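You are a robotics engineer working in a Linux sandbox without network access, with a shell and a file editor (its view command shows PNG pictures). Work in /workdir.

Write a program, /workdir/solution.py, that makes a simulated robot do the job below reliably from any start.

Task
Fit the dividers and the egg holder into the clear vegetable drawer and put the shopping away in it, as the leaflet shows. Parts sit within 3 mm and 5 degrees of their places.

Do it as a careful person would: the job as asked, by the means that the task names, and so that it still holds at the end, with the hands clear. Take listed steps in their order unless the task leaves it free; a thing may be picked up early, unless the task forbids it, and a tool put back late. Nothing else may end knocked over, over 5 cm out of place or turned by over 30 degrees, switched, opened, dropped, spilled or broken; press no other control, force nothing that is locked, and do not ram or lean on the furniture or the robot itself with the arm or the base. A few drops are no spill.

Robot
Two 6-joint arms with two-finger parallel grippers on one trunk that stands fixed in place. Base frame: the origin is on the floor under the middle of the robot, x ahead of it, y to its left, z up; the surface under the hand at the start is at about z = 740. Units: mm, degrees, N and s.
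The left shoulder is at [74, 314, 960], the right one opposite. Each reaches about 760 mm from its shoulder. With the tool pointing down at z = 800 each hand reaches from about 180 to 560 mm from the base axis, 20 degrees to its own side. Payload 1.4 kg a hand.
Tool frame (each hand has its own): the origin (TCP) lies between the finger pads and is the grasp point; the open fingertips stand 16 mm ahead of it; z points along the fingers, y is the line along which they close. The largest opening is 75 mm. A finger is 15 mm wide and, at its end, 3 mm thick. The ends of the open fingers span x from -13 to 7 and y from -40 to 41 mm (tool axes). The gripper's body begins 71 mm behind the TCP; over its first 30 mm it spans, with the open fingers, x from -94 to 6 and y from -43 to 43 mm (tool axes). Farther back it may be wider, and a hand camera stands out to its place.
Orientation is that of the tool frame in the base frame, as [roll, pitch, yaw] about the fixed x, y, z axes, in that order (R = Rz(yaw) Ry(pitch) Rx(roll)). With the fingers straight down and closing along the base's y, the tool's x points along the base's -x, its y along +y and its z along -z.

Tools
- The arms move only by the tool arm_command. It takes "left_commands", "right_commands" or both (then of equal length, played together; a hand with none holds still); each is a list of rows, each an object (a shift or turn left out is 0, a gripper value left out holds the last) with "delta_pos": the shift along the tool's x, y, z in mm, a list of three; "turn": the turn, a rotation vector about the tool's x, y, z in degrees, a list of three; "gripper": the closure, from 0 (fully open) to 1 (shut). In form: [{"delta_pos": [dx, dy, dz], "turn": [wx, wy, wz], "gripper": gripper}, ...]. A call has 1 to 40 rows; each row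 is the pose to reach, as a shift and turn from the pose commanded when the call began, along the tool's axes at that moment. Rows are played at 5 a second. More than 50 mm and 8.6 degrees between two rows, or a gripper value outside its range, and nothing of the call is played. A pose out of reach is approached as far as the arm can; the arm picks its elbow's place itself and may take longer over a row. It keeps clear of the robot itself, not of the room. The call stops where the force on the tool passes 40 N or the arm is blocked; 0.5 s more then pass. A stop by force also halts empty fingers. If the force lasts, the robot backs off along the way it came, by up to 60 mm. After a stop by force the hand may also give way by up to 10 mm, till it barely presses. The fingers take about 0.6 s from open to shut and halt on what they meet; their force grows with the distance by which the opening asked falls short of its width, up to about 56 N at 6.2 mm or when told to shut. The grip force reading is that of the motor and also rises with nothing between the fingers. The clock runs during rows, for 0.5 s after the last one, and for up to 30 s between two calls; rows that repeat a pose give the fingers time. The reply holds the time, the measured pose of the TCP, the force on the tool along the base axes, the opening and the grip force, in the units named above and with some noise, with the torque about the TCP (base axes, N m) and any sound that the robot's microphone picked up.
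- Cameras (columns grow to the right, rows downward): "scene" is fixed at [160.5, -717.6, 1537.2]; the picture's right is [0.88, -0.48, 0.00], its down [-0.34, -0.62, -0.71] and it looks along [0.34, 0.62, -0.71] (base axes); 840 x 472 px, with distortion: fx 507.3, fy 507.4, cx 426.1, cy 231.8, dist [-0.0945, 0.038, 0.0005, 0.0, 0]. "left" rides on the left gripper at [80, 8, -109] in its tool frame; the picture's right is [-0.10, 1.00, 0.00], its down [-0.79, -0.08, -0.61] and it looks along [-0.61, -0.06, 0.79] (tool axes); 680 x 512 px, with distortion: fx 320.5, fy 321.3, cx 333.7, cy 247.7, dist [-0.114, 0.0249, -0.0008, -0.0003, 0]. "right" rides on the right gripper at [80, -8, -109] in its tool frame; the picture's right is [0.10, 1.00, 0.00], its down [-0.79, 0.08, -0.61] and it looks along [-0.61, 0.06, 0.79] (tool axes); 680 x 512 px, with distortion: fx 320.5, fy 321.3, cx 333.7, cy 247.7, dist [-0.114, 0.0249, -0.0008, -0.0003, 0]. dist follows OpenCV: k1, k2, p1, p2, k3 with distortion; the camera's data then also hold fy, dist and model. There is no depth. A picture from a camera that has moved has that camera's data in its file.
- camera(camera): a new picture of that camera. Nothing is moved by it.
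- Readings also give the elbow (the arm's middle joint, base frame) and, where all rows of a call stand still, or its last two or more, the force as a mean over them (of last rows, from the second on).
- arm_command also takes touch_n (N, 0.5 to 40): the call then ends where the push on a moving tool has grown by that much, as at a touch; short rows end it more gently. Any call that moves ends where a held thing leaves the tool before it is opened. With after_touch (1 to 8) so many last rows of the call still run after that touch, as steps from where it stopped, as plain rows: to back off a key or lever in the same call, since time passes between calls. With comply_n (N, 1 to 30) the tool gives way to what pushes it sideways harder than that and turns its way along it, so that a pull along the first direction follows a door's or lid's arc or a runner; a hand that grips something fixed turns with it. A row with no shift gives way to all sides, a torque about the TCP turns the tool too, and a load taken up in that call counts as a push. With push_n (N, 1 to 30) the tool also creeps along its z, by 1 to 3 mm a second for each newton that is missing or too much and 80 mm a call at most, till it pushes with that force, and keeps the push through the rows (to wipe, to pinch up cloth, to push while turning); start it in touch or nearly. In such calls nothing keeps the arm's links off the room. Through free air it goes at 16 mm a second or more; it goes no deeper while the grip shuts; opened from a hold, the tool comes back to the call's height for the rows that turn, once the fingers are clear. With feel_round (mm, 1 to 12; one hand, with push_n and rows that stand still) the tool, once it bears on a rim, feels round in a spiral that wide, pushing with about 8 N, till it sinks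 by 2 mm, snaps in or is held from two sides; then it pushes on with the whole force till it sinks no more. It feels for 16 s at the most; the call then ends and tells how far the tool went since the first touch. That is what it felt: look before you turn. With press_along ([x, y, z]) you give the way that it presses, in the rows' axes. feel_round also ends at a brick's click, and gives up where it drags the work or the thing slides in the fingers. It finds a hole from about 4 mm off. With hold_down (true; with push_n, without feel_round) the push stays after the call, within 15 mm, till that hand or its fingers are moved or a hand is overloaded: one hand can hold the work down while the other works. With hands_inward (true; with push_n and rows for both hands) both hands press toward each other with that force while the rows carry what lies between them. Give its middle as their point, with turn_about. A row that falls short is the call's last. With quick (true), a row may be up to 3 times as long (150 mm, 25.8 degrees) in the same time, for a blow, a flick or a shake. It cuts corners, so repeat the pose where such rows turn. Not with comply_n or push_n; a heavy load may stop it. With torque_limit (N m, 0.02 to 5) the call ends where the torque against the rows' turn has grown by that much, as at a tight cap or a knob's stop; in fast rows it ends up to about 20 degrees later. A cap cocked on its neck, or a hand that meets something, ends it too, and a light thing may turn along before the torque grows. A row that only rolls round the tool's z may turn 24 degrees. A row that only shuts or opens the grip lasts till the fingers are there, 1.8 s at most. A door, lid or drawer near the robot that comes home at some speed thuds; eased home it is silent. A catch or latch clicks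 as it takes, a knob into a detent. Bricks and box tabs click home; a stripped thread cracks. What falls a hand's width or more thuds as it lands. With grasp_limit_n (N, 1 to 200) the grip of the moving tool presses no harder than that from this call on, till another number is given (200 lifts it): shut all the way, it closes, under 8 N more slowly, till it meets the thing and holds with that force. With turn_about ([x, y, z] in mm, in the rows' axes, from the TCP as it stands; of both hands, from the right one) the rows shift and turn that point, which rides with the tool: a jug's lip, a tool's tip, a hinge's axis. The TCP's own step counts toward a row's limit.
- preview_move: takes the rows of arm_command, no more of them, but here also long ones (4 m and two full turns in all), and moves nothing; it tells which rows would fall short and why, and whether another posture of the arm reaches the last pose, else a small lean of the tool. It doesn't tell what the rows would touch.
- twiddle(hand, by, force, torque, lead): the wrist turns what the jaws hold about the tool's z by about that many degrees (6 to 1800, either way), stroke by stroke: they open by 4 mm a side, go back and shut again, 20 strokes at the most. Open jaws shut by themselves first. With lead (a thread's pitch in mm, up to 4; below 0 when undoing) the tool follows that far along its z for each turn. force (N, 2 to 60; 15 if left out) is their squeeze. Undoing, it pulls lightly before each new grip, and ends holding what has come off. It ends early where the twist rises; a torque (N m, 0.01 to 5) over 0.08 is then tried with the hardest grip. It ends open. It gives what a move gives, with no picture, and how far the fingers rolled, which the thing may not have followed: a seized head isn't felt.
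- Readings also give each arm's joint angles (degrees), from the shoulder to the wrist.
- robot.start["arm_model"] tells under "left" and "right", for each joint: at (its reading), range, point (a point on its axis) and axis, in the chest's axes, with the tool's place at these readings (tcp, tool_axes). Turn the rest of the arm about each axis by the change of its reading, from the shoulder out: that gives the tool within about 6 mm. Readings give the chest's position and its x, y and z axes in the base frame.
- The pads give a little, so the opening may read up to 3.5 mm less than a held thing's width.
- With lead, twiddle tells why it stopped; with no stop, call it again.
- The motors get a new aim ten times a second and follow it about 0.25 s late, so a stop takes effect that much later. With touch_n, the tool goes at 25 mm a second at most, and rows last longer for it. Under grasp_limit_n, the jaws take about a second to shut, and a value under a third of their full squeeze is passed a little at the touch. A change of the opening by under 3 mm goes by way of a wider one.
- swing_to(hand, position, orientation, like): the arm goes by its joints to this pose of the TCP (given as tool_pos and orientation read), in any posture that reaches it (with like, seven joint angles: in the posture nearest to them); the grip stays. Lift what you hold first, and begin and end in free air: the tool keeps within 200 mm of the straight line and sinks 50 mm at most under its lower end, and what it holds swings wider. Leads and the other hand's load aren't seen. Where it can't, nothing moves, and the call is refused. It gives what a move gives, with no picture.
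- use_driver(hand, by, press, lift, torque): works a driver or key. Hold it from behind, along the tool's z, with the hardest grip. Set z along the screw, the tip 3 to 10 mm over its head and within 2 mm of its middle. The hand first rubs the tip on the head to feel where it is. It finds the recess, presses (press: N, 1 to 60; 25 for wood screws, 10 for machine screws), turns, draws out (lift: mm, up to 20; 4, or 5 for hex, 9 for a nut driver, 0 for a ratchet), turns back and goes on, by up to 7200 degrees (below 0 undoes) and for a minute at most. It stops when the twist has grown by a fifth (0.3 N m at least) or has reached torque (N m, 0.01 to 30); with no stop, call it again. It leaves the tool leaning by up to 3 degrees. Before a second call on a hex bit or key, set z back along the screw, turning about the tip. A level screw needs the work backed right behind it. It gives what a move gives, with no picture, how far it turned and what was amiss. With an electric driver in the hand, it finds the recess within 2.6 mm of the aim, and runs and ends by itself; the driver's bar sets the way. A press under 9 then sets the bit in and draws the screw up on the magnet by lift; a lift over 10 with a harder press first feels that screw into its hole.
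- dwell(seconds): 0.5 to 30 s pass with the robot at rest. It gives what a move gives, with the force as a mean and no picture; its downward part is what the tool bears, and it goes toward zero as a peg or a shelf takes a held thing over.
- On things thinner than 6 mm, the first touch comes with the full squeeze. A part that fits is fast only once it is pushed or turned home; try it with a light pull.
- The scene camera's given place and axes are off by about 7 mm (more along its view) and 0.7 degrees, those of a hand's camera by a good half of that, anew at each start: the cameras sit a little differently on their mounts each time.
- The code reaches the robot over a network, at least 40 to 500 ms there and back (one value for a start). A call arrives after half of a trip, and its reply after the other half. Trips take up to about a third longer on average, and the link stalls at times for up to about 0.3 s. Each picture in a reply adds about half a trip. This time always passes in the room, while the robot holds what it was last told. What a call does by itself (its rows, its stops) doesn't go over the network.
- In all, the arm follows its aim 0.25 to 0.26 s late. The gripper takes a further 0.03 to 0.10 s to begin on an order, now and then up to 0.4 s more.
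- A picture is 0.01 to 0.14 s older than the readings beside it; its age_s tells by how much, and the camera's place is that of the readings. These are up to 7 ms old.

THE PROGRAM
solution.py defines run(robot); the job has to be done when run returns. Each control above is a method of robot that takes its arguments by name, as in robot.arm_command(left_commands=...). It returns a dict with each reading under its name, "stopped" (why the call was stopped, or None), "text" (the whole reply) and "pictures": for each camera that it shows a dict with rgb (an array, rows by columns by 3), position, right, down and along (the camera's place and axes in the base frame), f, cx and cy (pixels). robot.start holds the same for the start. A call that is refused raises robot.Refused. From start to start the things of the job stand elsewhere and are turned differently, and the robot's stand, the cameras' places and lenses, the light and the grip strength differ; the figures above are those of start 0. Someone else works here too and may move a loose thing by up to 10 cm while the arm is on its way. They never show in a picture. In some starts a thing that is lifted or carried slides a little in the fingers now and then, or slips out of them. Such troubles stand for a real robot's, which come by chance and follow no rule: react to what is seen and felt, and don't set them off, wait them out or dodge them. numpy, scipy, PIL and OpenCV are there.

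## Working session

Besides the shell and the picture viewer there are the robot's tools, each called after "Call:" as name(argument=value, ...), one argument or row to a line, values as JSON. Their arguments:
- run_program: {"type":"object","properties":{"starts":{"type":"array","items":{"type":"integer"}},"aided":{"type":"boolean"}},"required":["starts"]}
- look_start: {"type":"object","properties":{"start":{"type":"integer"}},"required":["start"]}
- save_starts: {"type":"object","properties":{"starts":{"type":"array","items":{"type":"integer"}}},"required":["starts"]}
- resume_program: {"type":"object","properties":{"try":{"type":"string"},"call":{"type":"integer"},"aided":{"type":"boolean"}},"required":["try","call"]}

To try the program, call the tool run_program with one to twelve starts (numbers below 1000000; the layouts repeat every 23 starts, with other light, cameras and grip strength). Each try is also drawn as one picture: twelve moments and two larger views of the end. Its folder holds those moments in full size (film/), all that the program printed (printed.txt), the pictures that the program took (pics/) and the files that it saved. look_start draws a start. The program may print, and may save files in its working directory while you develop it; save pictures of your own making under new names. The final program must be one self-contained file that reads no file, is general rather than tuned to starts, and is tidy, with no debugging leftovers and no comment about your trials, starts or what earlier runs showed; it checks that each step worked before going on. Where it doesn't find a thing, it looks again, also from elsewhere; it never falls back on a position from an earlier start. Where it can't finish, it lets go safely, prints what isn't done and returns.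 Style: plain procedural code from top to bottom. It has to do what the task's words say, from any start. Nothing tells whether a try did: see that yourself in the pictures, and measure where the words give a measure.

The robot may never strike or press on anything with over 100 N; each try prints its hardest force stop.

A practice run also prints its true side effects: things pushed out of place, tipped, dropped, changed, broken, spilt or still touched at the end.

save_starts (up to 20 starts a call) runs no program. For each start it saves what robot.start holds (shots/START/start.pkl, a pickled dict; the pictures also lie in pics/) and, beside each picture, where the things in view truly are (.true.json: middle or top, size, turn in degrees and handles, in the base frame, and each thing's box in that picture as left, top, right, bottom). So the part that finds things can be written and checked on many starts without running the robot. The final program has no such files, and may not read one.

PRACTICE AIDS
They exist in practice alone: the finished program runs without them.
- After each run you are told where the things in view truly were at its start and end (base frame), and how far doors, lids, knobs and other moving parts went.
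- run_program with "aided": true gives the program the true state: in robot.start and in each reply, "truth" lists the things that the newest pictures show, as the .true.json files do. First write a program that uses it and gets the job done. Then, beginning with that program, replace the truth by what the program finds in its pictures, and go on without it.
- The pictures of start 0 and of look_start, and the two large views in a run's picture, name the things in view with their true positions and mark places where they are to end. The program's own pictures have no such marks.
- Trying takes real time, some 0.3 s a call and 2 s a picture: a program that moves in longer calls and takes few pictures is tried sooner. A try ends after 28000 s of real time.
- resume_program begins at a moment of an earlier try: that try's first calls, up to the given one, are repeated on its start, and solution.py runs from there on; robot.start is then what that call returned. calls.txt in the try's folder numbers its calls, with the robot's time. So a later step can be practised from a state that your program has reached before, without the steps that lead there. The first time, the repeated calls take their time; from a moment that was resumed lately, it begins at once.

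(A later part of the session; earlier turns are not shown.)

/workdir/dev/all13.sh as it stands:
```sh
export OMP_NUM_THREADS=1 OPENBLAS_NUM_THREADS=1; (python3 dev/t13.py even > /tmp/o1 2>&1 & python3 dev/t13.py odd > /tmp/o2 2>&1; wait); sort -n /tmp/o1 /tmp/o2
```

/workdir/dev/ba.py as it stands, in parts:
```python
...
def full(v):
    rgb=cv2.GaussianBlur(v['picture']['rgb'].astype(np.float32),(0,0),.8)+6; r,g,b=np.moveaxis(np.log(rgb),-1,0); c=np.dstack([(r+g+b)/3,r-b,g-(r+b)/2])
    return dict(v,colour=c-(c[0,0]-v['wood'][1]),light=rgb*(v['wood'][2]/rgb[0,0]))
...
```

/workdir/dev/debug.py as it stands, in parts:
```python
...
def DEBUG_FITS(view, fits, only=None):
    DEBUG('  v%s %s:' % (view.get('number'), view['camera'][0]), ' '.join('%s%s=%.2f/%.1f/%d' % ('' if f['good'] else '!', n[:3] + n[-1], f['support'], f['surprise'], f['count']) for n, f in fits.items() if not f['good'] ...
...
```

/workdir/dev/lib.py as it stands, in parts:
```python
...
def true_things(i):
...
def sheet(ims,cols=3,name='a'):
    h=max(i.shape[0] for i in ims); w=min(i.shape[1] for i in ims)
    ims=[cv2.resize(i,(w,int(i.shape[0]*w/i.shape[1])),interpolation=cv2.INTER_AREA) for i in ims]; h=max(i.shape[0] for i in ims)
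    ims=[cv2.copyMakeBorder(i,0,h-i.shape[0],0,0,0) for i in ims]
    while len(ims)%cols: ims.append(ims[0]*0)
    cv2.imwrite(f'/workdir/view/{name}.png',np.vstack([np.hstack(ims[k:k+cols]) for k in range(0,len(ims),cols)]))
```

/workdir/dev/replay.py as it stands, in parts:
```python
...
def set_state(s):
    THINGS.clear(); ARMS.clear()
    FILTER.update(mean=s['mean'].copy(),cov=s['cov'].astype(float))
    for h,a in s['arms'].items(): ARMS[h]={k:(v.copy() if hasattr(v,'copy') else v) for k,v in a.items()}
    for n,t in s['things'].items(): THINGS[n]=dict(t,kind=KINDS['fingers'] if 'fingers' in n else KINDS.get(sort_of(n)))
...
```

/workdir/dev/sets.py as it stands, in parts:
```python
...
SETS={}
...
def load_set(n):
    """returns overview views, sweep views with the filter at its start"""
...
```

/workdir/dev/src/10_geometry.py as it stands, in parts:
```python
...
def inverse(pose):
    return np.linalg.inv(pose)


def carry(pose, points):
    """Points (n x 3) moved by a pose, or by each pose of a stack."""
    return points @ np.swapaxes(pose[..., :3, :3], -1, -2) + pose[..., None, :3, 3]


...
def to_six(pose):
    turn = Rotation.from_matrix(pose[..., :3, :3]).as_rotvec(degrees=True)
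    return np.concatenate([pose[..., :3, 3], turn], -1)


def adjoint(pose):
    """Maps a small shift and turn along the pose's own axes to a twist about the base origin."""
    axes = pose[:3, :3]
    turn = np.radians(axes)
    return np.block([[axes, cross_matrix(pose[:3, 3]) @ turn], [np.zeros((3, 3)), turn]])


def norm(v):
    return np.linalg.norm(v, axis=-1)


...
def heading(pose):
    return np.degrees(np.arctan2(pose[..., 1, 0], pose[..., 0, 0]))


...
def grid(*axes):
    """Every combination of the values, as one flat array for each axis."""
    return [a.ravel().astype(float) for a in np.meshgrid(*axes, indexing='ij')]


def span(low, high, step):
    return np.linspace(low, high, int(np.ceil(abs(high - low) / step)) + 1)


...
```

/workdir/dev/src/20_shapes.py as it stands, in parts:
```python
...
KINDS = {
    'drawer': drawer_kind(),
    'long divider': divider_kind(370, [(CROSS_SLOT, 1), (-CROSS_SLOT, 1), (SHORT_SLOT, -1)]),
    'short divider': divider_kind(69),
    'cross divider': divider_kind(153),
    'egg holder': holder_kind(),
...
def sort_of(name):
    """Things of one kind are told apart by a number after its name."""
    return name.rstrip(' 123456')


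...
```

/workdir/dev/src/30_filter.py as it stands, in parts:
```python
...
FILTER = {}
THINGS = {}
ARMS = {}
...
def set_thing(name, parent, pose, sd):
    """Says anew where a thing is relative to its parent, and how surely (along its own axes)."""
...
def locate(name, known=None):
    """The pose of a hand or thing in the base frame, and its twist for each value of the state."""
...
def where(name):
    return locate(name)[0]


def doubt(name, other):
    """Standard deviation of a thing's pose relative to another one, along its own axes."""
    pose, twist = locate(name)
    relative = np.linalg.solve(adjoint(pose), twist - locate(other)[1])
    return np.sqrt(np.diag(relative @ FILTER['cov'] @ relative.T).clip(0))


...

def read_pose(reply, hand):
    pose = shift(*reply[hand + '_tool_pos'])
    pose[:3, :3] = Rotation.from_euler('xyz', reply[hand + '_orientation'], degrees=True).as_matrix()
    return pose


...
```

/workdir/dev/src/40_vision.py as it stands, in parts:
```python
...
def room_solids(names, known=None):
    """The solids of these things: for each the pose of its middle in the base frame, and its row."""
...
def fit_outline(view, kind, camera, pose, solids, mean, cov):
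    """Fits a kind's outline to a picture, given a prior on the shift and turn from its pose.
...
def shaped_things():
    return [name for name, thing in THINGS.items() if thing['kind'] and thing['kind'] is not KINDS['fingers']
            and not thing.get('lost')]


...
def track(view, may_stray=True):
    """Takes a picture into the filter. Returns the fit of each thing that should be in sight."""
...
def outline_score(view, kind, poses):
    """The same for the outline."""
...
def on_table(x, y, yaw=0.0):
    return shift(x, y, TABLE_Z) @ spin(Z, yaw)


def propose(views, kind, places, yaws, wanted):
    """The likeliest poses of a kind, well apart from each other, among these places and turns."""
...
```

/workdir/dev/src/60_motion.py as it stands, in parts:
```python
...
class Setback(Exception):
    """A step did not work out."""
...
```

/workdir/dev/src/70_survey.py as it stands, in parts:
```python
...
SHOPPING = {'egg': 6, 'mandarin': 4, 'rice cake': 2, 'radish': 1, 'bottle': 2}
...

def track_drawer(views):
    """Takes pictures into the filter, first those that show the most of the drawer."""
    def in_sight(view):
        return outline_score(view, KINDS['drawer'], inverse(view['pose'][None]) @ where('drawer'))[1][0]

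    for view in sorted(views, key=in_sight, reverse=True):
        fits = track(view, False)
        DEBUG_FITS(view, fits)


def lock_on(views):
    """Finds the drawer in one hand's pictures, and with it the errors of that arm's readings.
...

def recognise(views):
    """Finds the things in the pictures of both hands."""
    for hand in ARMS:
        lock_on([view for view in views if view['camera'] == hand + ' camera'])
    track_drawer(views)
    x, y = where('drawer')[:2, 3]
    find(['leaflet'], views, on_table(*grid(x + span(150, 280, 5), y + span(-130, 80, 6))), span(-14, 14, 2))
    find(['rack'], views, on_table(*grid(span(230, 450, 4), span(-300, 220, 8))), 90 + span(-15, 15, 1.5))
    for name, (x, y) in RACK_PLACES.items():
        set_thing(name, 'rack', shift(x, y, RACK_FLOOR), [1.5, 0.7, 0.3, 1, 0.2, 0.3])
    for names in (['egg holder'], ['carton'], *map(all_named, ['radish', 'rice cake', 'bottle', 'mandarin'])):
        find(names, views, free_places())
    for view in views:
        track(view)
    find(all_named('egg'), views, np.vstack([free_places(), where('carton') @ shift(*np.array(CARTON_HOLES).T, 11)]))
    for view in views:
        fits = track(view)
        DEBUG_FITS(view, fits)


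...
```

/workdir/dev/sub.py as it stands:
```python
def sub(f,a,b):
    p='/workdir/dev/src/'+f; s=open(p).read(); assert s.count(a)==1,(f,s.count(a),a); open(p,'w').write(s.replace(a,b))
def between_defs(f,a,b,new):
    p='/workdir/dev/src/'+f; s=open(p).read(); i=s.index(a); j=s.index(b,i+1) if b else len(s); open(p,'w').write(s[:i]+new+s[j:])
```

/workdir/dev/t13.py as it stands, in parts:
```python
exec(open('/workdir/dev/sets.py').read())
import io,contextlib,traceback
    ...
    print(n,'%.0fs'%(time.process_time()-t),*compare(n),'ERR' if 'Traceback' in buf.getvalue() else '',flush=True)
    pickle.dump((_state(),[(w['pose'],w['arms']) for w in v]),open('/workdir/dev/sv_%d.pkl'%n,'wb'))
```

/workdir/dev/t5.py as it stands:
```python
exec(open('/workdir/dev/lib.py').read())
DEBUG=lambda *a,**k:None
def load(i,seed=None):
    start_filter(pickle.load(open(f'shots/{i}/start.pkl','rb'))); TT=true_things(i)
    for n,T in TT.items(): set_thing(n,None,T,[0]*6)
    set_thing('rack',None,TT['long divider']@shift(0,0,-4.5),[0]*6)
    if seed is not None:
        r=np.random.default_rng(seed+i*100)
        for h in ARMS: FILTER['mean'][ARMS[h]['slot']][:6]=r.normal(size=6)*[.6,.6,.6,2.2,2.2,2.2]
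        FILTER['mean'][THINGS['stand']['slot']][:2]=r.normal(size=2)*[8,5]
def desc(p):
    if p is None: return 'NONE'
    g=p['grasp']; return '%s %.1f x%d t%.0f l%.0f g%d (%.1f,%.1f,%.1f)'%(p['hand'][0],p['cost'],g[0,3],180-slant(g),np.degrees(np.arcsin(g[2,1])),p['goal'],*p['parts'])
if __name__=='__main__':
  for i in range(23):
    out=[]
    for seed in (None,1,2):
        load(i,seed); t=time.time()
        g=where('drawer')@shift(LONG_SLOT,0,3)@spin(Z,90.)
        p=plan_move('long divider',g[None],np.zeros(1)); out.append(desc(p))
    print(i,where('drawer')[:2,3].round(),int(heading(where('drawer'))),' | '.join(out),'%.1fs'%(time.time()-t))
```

```bash
cd /workdir; grep -v '^   v' /tmp/sv_4.txt | cut -c1-200 | head -36; cat > /tmp/a.py <<'E'
exec(open('/workdir/dev/t13.py').read().split("if __name__")[0])
o,v=load_set(4)
_D=DEBUG
DEBUG=lambda *a,**k:None
for hand in ARMS:
    lock_on([w for w in v if w['camera']==hand+' camera'])
    print(hand,where('drawer')[:3,3],heading(where('drawer')),FILTER['mean'][ARMS[hand]['slot']][:12],doubt('drawer',None))
    print(FILTER['mean'][THINGS['stand']['slot']],FILTER['mean'][THINGS[hand+' shoulder']['slot']],FILTER['mean'][THINGS[hand+' camera']['slot']])
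print(true_things(4)['drawer'][:3,3],heading(true_things(4)['drawer']))
E
python3 /tmp/a.py
```

```text
  v3 l: lefs=0.92/0.5/86 drar=0.78/0.9/279
  v2 l: lefs=0.92/0.5/86 drar=0.77/1.8/228
  v5 l: lefs=0.91/0.4/86 drar=0.73/1.9/209
  v4 l: lefs=0.94/0.4/88 drar=0.70/2.5/158
  v7 l: lefs=0.88/0.3/88 drar=0.82/2.3/128
  v1 l: lefs=0.75/0.3/87 drar=0.79/0.3/80
  v6 l: lefs=0.98/0.4/87 drar=0.72/2.4/81
  v8 l: lefs=0.93/0.4/88
  v13 r: rigs=0.88/1.0/85 drar=0.78/1.8/221
  v11 r: rigs=0.95/1.1/86 drar=0.69/3.2/228
  v12 r: rigs=0.95/0.9/83 drar=0.69/1.9/227
  v10 r: rigs=0.81/1.0/86 drar=0.73/1.4/151
  v15 r: rigs=0.86/0.9/87 drar=0.79/1.9/92
  v14 r: rigs=0.91/0.9/87 drar=0.77/0.8/67
  v9 r: rigs=0.87/0.8/87 drar=0.75/1.8/47
  v16 r: rigs=0.94/0.6/87
  v3 l: lefs=0.92/0.3/88 !drar=0.36/3.9/274
  v12 r: rigs=0.95/0.7/87 drar=0.69/1.4/224
  v2 l: lefs=0.92/0.3/87 !drar=0.36/3.8/236
  v13 r: rigs=0.90/0.7/87 drar=0.78/0.8/217
  v11 r: rigs=0.95/0.7/88 drar=0.68/1.7/227
  v5 l: lefs=0.91/0.2/88 !drar=0.26/3.6/196
  v10 r: rigs=0.82/0.6/88 drar=0.73/1.2/152
  v4 l: lefs=0.94/0.4/88 !drar=0.34/3.4/143
  v15 r: rigs=0.85/0.7/88 drar=0.80/2.0/93
  v7 l: lefs=0.88/0.2/88 drar=0.50/2.8/98
  v1 l: lefs=0.75/0.2/88 drar=0.52/1.9/79
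  v6 l: lefs=0.98/0.3/88 !drar=0.17/1.1/75
  v14 r: rigs=0.90/0.8/88 drar=0.77/0.7/67
  v9 r: rigs=0.87/0.7/88 drar=0.76/1.6/43
  v8 l: lefs=0.93/0.3/87
  v16 r: rigs=0.94/0.4/88
leaflet 0.60(703,53,2) 0.59(668,47,4) 0.45(718,35,8) 0.38(693,83,0) 0.28(733,59,-12)
rack 0.56(326,36,84) 0.42(326,12,84) 0.42(330,60,84) 0.41(330,84,85) 0.39(334,108,84)
egg holder 0.40(350,385,80) 0.58(390,380,80) 0.30(370,400,176) 0.27(365,360,176) 0.21(330,410,168)
carton 0.42(535,415,96) 0.32(485,410,88) 0.30(495,445,0) 0.24(530,475,88) 0.28(500,370,8)
left [537.67  71.2  739.99] 7.127474326915094 [-0.33 -0.24 -0.06 -2.37  0.63  0.18  0.    0.01 -0.   -0.13 -0.02  0.  ] [8.54 8.16 0.3  0.   0.   0.8 ]
[-0.03  1.4   1.2  -0.03  0.06  0.05] [-0.01  0.5   0.53 -0.04  0.01  0.  ] [-0.06 -1.43 -0.85 -0.08 -0.16 -0.26]
right [515.29  80.42 740.03] 7.269057228491598 [ 0.43 -0.01  0.22  2.88 -1.23  5.    0.    0.    0.02  0.14  0.09  0.  ] [6.93 6.73 0.3  0.   0.   0.71]
[ 8.44  2.91 -0.31 -0.06 -0.05  0.18] [ 1.32  0.57 -1.22 -0.11 -0.08  0.  ] [ 2.72 -0.44  0.32 -0.08 -0.03 -0.34]
[525.97  64.63 740.  ] 6.000000000000001
```

```bash
cd /workdir; cat > /tmp/e.py <<'E'
exec(open('/workdir/dev/sub.py').read())
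sub('30_filter.py','''def read_pose(reply, hand):''','''def unite(name, twin):
    """Two things are one and the same; the twin is forgotten."""
    (pose, twist), (twin_pose, twin_twist) = locate(name), locate(twin)
    change = np.linalg.solve(adjoint(pose), twist - twin_twist)
    shared = FILTER['cov'] @ change.T
    gain = shared @ inverse(change @ shared + np.diag(np.square([1, 1, 1, 0.3, 0.3, 0.3])))
    FILTER['mean'] += gain @ to_six(inverse(pose) @ twin_pose)
    FILTER['cov'] -= gain @ shared.T
    del THINGS[twin]


def read_pose(reply, hand):''')
between_defs('70_survey.py','def track_drawer(','def recognise(','''def lock_on(name, views):
    """Finds the drawer in one hand's pictures, and with it the errors of that arm's readings.
    These are some degrees at first, so each picture is searched by itself and the best comes first."""
    kind, trials = KINDS['drawer'], []
    places, leeway = on_table(*grid(span(380, 680, 10), span(-300, 300, 10))), np.diag(np.square([12, 12, 10, 3, 3, 3]))
    for view in views:
        for pose in propose([view], kind, places, span(-20, 20, 4), 2):
            fit = fit_outline(view, kind, view['pose'], pose, room_solids([]), np.zeros(6), leeway)
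            if fit and fit['support'] > 0.5:
                trials.append((fit['count'] * (fit['support'] - 0.45), view, pose))
    if not trials:
        raise Setback('the drawer is not found')
    _, first, pose = max(trials, key=lambda trial: trial[0])
    set_thing(name, None, pose, [25, 25, 0.3, 0, 0, 4])
    others = sorted((view for view in views if view is not first),
                    key=lambda view: -outline_score(view, kind, inverse(view['pose'][None]) @ pose)[1][0])
    for view in [first] + others:
        fits = track(view, False)
        DEBUG_FITS(view, fits)


''')
sub('70_survey.py','''    for hand in ARMS:
        lock_on([view for view in views if view['camera'] == hand + ' camera'])
    track_drawer(views)
''','''    for name, hand in (('drawer', 'left'), ('drawer 2', 'right')):
        lock_on(name, [view for view in views if view['camera'] == hand + ' camera'])
        THINGS['drawer']['lost'] = hand == 'left'
    unite('drawer', 'drawer 2')
    for view in views:
        fits = track(view, False)
        DEBUG_FITS(view, fits)
''')
E
python3 /tmp/e.py; python3 dev/t13.py 4,37;  grep -v '^   v' /tmp/sv_4.txt | cut -c1-200 | sed -n '17,70p'
```

```text
4 43s shift [7. 4.] turn -0.9 median 0.4 {} MISSING [] 
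37 45s shift [  1. -10.] turn -1.1 median 0.4 {} MISSING [] 
  v1 l: lefs=0.75/0.3/89 drar=0.78/0.6/75
  v2 l: lefs=0.92/0.3/88 drar=0.78/2.1/229
  v3 l: lefs=0.92/0.3/89 drar=0.78/1.6/272
  v4 l: lefs=0.94/0.4/88 drar=0.69/1.7/168
  v5 l: lefs=0.91/0.2/88 drar=0.73/1.3/215
  v6 l: lefs=0.98/0.3/89 drar=0.72/2.3/79
  v7 l: lefs=0.88/0.3/89 drar=0.82/1.6/126
  v8 l: lefs=0.92/0.3/89
  v9 r: rigs=0.88/0.6/85 drar=0.77/1.5/47
  v10 r: rigs=0.81/0.6/85 drar=0.72/1.8/148
  v11 r: rigs=0.95/0.7/85 drar=0.69/1.4/227
  v12 r: rigs=0.95/0.6/85 drar=0.69/1.2/228
  v13 r: rigs=0.90/0.6/85 drar=0.78/1.4/220
  v14 r: rigs=0.90/0.6/86 drar=0.78/1.2/67
  v15 r: rigs=0.86/0.6/86 drar=0.80/1.9/94
  v16 r: rigs=0.94/0.4/86
leaflet 0.81(704,26,0) 0.35(704,56,0) 0.57(724,26,-4) 0.21(704,80,0) 0.44(714,8,8)
rack 0.86(322,36,82) 0.63(326,68,82) 0.62(318,12,82) 0.57(330,100,82) 0.58(314,-20,82)
egg holder 0.87(400,370,80) 0.30(415,345,176) 0.31(420,390,176) 0.32(380,390,168) 0.28(375,350,168)
carton 0.63(550,395,88) 0.37(515,430,0) 0.30(575,425,176) 0.32(545,455,88) 0.30(485,395,88)
radish 1 0.62(295,390,-87) 0.28(295,410,88) 0.24(295,430,88) 0.27(330,-270,160) 0.35(295,370,-96)
rice cake 1 0.78(360,-275,160) 0.75(380,-465,72) 0.26(380,-280,168) 0.11(775,-730,136) 0.11(750,-705,136) 0.11(720,-710,136)
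bottle 1 0.82(490,-350,0) 0.81(545,-465,0) 0.08(515,-450,0)
mandarin 1 0.86(605,-265,0) 0.85(490,-265,0) 0.76(715,-330,0) 0.79(550,-185,0) 0.28(735,-325,0) 0.20(620,-280,0) 0.15(625,-260,0) 0.20(500,-285,0)
  strays {'cross divider 2': np.float64(0.43)}
egg 1 0.69(577,326,89) 0.52(655,405,0) 0.60(655,320,0) 0.69(512,393,89) 0.54(630,540,0) 0.61(440,540,0) 0.26(635,400,0) 0.18(645,555,0) 0.21(610,535,0) 0.19(675,405,0)
  v1 l: lefs=0.75/0.3/89 leat=0.78/0.6/24 drar=0.79/0.3/78 carn=0.88/1.3/94 rad1=0.73/0.8/97 eggr=0.91/0.6/237 egg1=0.75/0.1/23 egg2=0.77/0.1/21 egg3=0.71/0.5/29 egg4=0.54/0.9/16 egg5=0.59/0.4/23
  v2 l: lefs=0.92/0.3/89 leat=0.63/1.0/10 drar=0.79/2.3/229 lonr=0.98/0.7/65 carn=0.89/0.9/96 rad1=0.68/1.3/90 eggr=0.92/0.6/234 cro1=0.92/0.8/49 cro2=0.89/1.0/14 shor=0.90/0.4/34 man1=0.82/0.2/17 man
  v3 l: lefs=0.92/0.4/89 leat=0.87/1.1/37 drar=0.78/1.2/275 lonr=0.96/0.3/76 carn=0.87/0.8/82 eggr=0.92/0.3/13 cro2=0.92/1.1/47 ric1=0.85/0.3/52 ric2=0.83/0.7/40 shor=0.92/0.3/22 man2=0.96/0.1/14 man4
  v4 l: lefs=0.94/0.4/89 leat=0.90/1.2/44 drar=0.68/0.7/171 ric1=0.95/0.5/29 ric2=0.81/0.1/10 man1=0.94/0.3/26 man2=0.96/0.1/32 man3=0.97/0.1/12 man4=0.91/0.3/20 egg4=0.65/1.0/22 bot1=0.90/0.2/32 bot2
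  v5 l: lefs=0.91/0.2/89 drar=0.73/1.2/213 lonr=0.89/1.3/58 cro1=0.86/1.4/21 cro2=0.76/3.0/38 ric1=0.79/1.6/19 shor=0.89/0.2/38 man1=0.85/0.4/16 man2=0.88/0.3/17 man4=0.78/0.7/13 bot1=0.90/0.1/22 bot2
  v6 l: lefs=0.98/0.4/89 leat=0.73/2.0/20 drar=0.74/0.7/75 carn=0.89/0.1/78 egg2=0.79/0.6/25 egg4=0.64/0.5/32 egg5=0.64/1.4/34 egg6=0.58/0.9/31
  v7 l: lefs=0.88/0.3/89 drar=0.82/1.4/126 carn=0.90/1.2/189 eggr=0.93/0.7/212 egg1=0.68/0.3/31 egg2=0.67/0.5/18 egg3=0.66/0.6/30 egg5=0.44/0.2/15 egg6=0.60/0.6/27
  v8 l: lefs=0.92/0.3/89 carn=0.90/1.7/134 egg2=0.76/0.8/12 egg3=0.71/0.5/18 egg4=0.68/0.7/41 egg5=0.65/0.7/33 egg6=0.62/0.2/31
  v9 r: rigs=0.88/0.4/87 leat=0.85/1.6/40 drar=0.80/0.4/43 ric1=0.76/1.4/63 ric2=0.80/1.0/58 man1=0.85/0.4/28 man2=0.85/0.5/29 man3=0.80/0.1/29 man4=0.96/0.3/9 bot1=0.83/0.8/36
  v10 r: rigs=0.82/0.4/87 leat=0.86/1.3/29 drar=0.74/1.3/151 lonr=0.95/1.0/55 cro2=0.87/0.7/48 ric1=0.85/0.9/63 ric2=0.85/0.6/57 shor=0.83/0.6/30 man1=0.90/0.7/23 man2=0.95/0.1/29 man3=0.94/0.3/26 !ma
  v11 r: rigs=0.95/0.5/87 leat=0.95/0.2/12 drar=0.68/1.2/218 lonr=0.97/0.4/85 carn=0.80/0.5/74 rad1=0.54/0.5/53 eggr=0.85/1.1/169 cro1=0.90/0.6/49 cro2=0.84/1.3/18 ric1=0.93/1.2/30 shor=0.88/0.3/29 ma
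  v12 r: rigs=0.95/0.4/87 leat=0.95/1.2/41 drar=0.69/1.2/231 carn=0.81/1.4/77 eggr=0.92/0.3/55 man1=0.86/0.5/35 man3=0.87/1.1/24 man4=0.93/0.7/30 egg1=0.87/0.6/20 egg2=0.74/0.3/13 egg5=0.52/0.6/22 !eg
  v13 r: rigs=0.90/0.5/87 leat=0.86/0.7/37 drar=0.79/1.4/212 lonr=0.77/1.7/65 carn=0.80/0.7/29 rad1=0.58/0.5/18 eggr=0.73/0.4/12 cro1=0.75/1.5/33 cro2=0.78/0.4/33 shor=0.88/0.7/31 egg1=0.76/0.3/14 egg
  v14 r: rigs=0.90/0.5/87 leat=0.84/1.3/40 drar=0.77/0.2/64 man1=0.92/0.3/34 man3=0.79/0.4/24 man4=0.90/0.9/28 bot2=0.85/1.3/35
  v15 r: rigs=0.86/0.4/87 leat=0.87/1.4/24 drar=0.80/0.5/97 ric1=0.67/1.1/38 ric2=0.78/0.5/67 man1=0.94/0.2/24 man2=0.90/0.5/31 man3=0.92/0.5/30 man4=0.86/0.3/9 bot1=0.89/0.7/39 bot2=0.88/0.4/35
  v16 r: rigs=0.94/0.2/87 man1=0.90/1.8/10 man4=0.92/0.6/33 bot2=0.86/0.3/42
```

```bash
cd /workdir
cat dev/t7.py; for s in 0 2 3; do grep -E '^(mandarin|egg . to|SETBACK|rice|radish|END)|gripped' runs/016_start$s/debug.txt | grep -A2 -E '^mandarin . to|^rice cake . to|^radish . to' | grep -v '^--' | cut -c1-150; done
```

```text
exec(open('/workdir/dev/t5.py').read().split("if __name__")[0])
def load_full(i,seed=None):
    load(i,seed)
    f=sorted(glob.glob(f'/workdir/dev/lay_{i}.pkl'))
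    P=pickle.load(open(f[0],'rb'))
    for n,T in P.items():
        if sort_of(n) in ('leaflet','carton','radish','rice cake','bottle'): set_thing(n if n!='radish' else 'radish 1',None,T,[0]*6)
def d2(p,g):
    if p is None: return 'NONE'
    k=p['best'][0]; rel=g['releases'][k]; tool=where(g['parent'])@rel@p['held']
    return '%s %.1f t%.0f l%.0f up%.0f (%.1f,%.1f,%.1f)'%(p['hand'][0],p['cost'],180-slant(tool),np.degrees(np.arcsin(tool[2,1])),rel[2,3]-g['rests'][k][2,3],*p['parts'])
def sim(i,seed=None,verbose=True):
    load_full(i,seed); out=[]
    names=['long divider','short divider','cross divider 1','cross divider 2','egg holder']+[n for s in SHOPPING for n in all_named(s)]
    for n in names:
        if n not in THINGS: continue
        t=time.time(); txt=''
        for leg in range(3):
            g=goals_of(n); p=plan_move(n,g,25 if leg or n.split()[-1][0] not in '123456' or 'div' in n else 14); txt+=d2(p,g)
            if p is None and 'div' not in n:
                g=stopovers(n); p=plan_move(n,g,40); txt+=' -> relay '+d2(p,g)+' '
                if p is None: break
                set_thing(n,None,g['rests'][p['best'][0]],[0]*6); continue
            if p: set_thing(n,g['parent'],g['rests'][p['best'][0]],[0]*6); txt+=' @%s'%relative(n,'drawer')[:2,3].round().astype(int)
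            break
        out.append((n,txt,time.time()-t))
        if verbose: print('  %-16s %s %.1fs'%out[-1])
    return out
if __name__=='__main__':
    for i in sys.argv[1].split(','): print('layout',i); sim(int(i))
mandarin 1 to drawer right cost 2.7 [2.1 0.2 0.1] grasp [-2.77 -0.52 25.76] tilt 50 call 219
   gripped 48.2 miss [ 0.12  0.69  0.54 -0.38 -0.32 -0.06]
mandarin 2 to drawer right cost 3.4 [2.1 0.2 0.5] grasp [-2.77  0.52 25.76] tilt 50 call 238
   gripped 48.4 miss [-0.22  0.36  0.14  0.01 -0.19 -0.12]
mandarin 3 to None right cost 21.2 [18.6  0.   1.4] grasp [-23.21  -8.45  34.95] tilt 55 call 252
SETBACK the right arm stopped: stopped in row 2 (right hand): the held thing left the tool; the commanded pose is now the measured one
mandarin 4 to drawer right cost 7.1 [2.5 2.1 1.1] grasp [-2.43 -4.26 27.63] tilt 24 call 261
   gripped 49.8 miss [-0.57 -0.99  1.07 -0.05 -0.04  0.05]
mandarin 3 to None right cost 19.9 [10.6  0.   1.3] grasp [-14.75  -5.37  31.95] tilt 55 call 276
   gripped 48.0 miss [-0.42  0.97  1.02 -0.38 -0.46  0.14]
SETBACK out of reach for the right arm
mandarin 3 to None right cost 21.5 [17.4  0.   1.7] grasp [-18.59  -6.77  31.51] tilt 55 call 290
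SETBACK the mandarin 3 is not where it was
mandarin 3 0.63(685,-175,0) 0.09(710,-165,0) 0.12(665,-180,0) 0.10(685,-155,0)
mandarin 3 to None right cost 21.4 [18.6  0.   1.4] grasp [-24.33  -4.29  34.95] tilt 55 call 297
   gripped 0.0 miss [ 0.73  0.95  0.69 -0.01 -0.02 -0.27]
SETBACK the fingers did not close on the mandarin 3
mandarin 3 to None right cost 21.5 [18.6  0.   1.4] grasp [-23.21  -8.45  34.95] tilt 55 call 308
   gripped 44.0 miss [-0.16  1.35  0.93 -0.24 -0.13  0.15]
SETBACK the right arm stopped: stopped in row 4 (right hand): the held thing left the tool; the commanded pose is now the measured one
mandarin 3 to None right cost 21.6 [18.6  0.   1.4] grasp [-21.39 -12.35  34.95] tilt 55 call 320
   gripped 0.0 miss [ 1.6   0.2   1.05 -0.17 -0.16  0.04]
SETBACK the fingers did not close on the mandarin 3
mandarin 3 to None right cost 21.8 [18.6  0.1  1.4] grasp [-18.92 -15.88  34.95] tilt 55 call 333
   gripped 42.2 miss [ 0.05  1.48  0.3  -0.39  0.   -0.05]
SETBACK the right arm stopped: stopped in row 4 (right hand): the held thing left the tool; the commanded pose is now the measured one
rice cake 1 to drawer right cost 3.3 [0.8 0.  1.5] grasp [ 3.48 -0.   26.28] tilt 15 call 344
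   gripped 49.8 miss [ 1.49  0.62  0.85  0.2  -0.11 -0.31]
rice cake 2 to drawer right cost 8.0 [0.8 0.  6. ] grasp [ 2.52 -0.   26.8 ] tilt 5 call 361
SETBACK the rice cake 2 is not where it was
rice cake 2 0.66(345,-450,88) 0.26(345,-470,88) 0.27(310,-425,8) 0.20(315,-460,128) 0.13(365,-450,119)
rice cake 2 to drawer right cost 8.0 [0.8 0.  6. ] grasp [ 2.52 -0.   26.8 ] tilt 5 call 368
   gripped 49.8 miss [ 1.26 -0.85  1.96  0.2  -0.07  0.03]
radish 1 to drawer left cost 12.8 [ 1.   0.  10.5] grasp [ 4.47 -0.   31.15] tilt 5 call 385
   gripped 50.0 miss [ 1.67  1.94  2.43 -0.03  0.34  0.08]
   gripped 34.4 miss [ 2.36  0.72  1.6  -0.21  0.34 -0.17]
mandarin 1 to drawer right cost 2.9 [2.1 0.2 0.1] grasp [-2.66 -0.94 25.76] tilt 50 call 226
   gripped 48.8 miss [ 0.48  0.67  0.63  0.02 -0.2   0.16]
mandarin 2 to drawer right cost 1.9 [1.1 0.1 0.4] grasp [-0.26 -1.82 28.15] tilt 9 call 243
   gripped 49.9 miss [-0.13 -0.27  1.7  -0.09 -0.03  0.03]
mandarin 3 to drawer right cost 3.1 [1.7 0.1 0.7] grasp [-2.82  0.   25.75] tilt 50 call 259
   gripped 48.4 miss [-2.53 -1.07  0.43  0.17 -0.68 -0.03]
mandarin 4 to None right cost 20.3 [18.9  1.2  0.2] grasp [-21.57  12.04  34.93] tilt 55 call 277
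   gripped 0.0 miss [-2.24 -1.61  0.91  0.25 -0.54  0.07]
SETBACK the fingers did not close on the mandarin 4
mandarin 4 to None right cost 3.9 [3.2 0.6 0.2] grasp [-7.58  1.34 28.95] tilt 55 call 290
   gripped 48.8 miss [ 2.54 -0.71  2.39  0.34  0.06  0.06]
mandarin 4 to drawer right cost 4.2 [2.4 0.5 0.2] grasp [ 3.74 -0.76 28.31] tilt 17 call 306
   gripped 50.3 miss [ 0.71  0.58  3.16 -0.09 -0.29  0.06]
rice cake 1 to drawer right cost 2.9 [0.8 0.  1.5] grasp [ 3.01 -0.   26.56] tilt 10 call 324
   gripped 49.9 miss [ 0.96 -0.64  2.51 -0.08  0.19  0.03]
rice cake 2 to drawer right cost 8.3 [0.9 0.  6.6] grasp [-2.  0. 27.] tilt 0 call 341
   gripped 49.9 miss [ 1.16  0.57  1.97  0.07  0.   -0.08]
radish 1 to drawer right cost 15.0 [ 1.6  0.  11.5] grasp [ 8.66 -0.   27.83] tilt 45 call 356
   gripped 49.9 miss [ 3.18  1.38  1.52 -0.1   0.06  0.06]
   gripped 37.4 miss [ 1.78  1.07  2.46 -0.03  0.25  0.27]
mandarin 1 to drawer right cost 2.4 [1.1 0.1 0.6] grasp [-0.87 -1.62 28.15] tilt 9 call 228
   gripped 51.0 miss [-0.3  -0.04  0.61  0.09  0.03 -0.16]
mandarin 2 to drawer right cost 2.7 [1.4 0.3 0.5] grasp [-2.75 -0.42 26.49] tilt 36 call 246
   gripped 49.1 miss [ 1.52 -1.01  0.68 -0.08 -0.16  0.07]
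mandarin 3 to drawer right cost 3.3 [1.4 0.4 0.4] grasp [-1.74 -2.17 26.49] tilt 36 call 262
   gripped 48.5 miss [ 1.44  0.5   0.91 -0.18 -0.17 -0.08]
mandarin 4 to drawer right cost 3.2 [2.4 0.1 0.2] grasp [-2.32 -2.32 28.56] tilt 15 call 276
   gripped 49.6 miss [1.5  0.48 0.99 0.1  0.33 0.11]
rice cake 1 to drawer right cost 2.9 [0.8 0.1 1.5] grasp [ 3.01 -0.   26.56] tilt 10 call 292
   gripped 49.8 miss [ 2.09  0.64  0.73  0.    0.35 -0.08]
rice cake 2 to drawer right cost 8.4 [0.9 0.  6.5] grasp [ 2. -0. 27.] tilt 0 call 309
   gripped 49.8 miss [ 0.55 -2.3   2.2  -0.1   0.46  0.16]
radish 1 to drawer left cost 13.1 [ 1.   0.  10.5] grasp [ 4.47 -0.   31.15] tilt 5 call 325
   gripped 50.2 miss [-0.27  0.97  1.46  0.02  0.02  0.28]
   gripped 33.0 miss [ 2.33 -0.23  0.92 -0.1   0.04 -0.09]
```

```bash
cd /workdir; cat > dev/t14.py <<'E'
exec(open('/workdir/dev/sets.py').read())
def load_sv(n):
    s,v=pickle.load(open('/workdir/dev/sv_%d.pkl'%n,'rb')); set_state(s)
def top(n,scale=.55,extra=None):
    im=np.full((int(700*scale),int(1400*scale),3),255,np.uint8)
    P=lambda p:(int((700-p[1])*scale),int((880-p[0])*scale))
    for nm in shaped_things():
        for pose,row in zip(*room_solids([nm])):
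            if row[6]>15 and abs(row[3]-row[4])<1: cv2.circle(im,P(pose[:3,3]),int(row[3]*scale),{'egg':(0,100,160),'mandarin':(0,140,255)}.get(sort_of(nm),(255,0,0)),-1)
            else: cv2.polylines(im,[np.array([P(p) for p in carry(pose,row[3:6]*np.array([[1,1,0],[1,-1,0],[-1,-1,0],[-1,1,0]]))])],True,(90,90,90),1)
        if sort_of(nm) in('egg','mandarin','bottle'): cv2.putText(im,nm[-1],(P(where(nm)[:3,3])[0]-4,P(where(nm)[:3,3])[1]+4),0,.4,(255,255,255),1)
    for h in ARMS:
        for r in (490,700): cv2.circle(im,P(where(h+' shoulder')[:3,3]),int(r*scale),(200,220,200),1)
    cv2.putText(im,'%d (%d)'%(n,n%23),(5,20),0,.6,(0,0,255),2); return im
if __name__=='__main__':
    ims=[]
    for n in sorted(SETS,key=lambda n:n%23):
        load_sv(n); out=[]
        for nm in shaped_things():
            if sort_of(nm) in SHOPPING:
                r=min(norm((where(nm)-where(h+' shoulder'))[:2,3]) for h in ARMS)
                if r>660: out.append('%s r%.0f'%(nm,r))
        print(n%23,n,out); ims.append(top(n,.36))
    sheet(ims,3)
E
python3 dev/t14.py
```

```text
0 0 ['egg 4 r678']
1 24 []
2 2 ['mandarin 2 r672', 'mandarin 4 r685', 'egg 2 r667']
3 3 ['bottle 1 r669']
4 4 []
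5 5 ['rice cake 2 r691']
6 6 ['mandarin 1 r673', 'mandarin 3 r736']
7 7 ['mandarin 2 r682']
8 31 ['mandarin 3 r701', 'egg 5 r666']
9 9 ['bottle 1 r690']
10 33 ['bottle 2 r721']
11 34 []
12 35 []
13 36 ['mandarin 2 r735']
14 37 []
15 38 []
16 39 ['mandarin 2 r678']
17 40 []
18 41 ['bottle 1 r681']
19 42 []
20 43 ['mandarin 2 r683', 'mandarin 3 r739']
21 44 ['mandarin 3 r668']
22 45 ['mandarin 3 r730']
```

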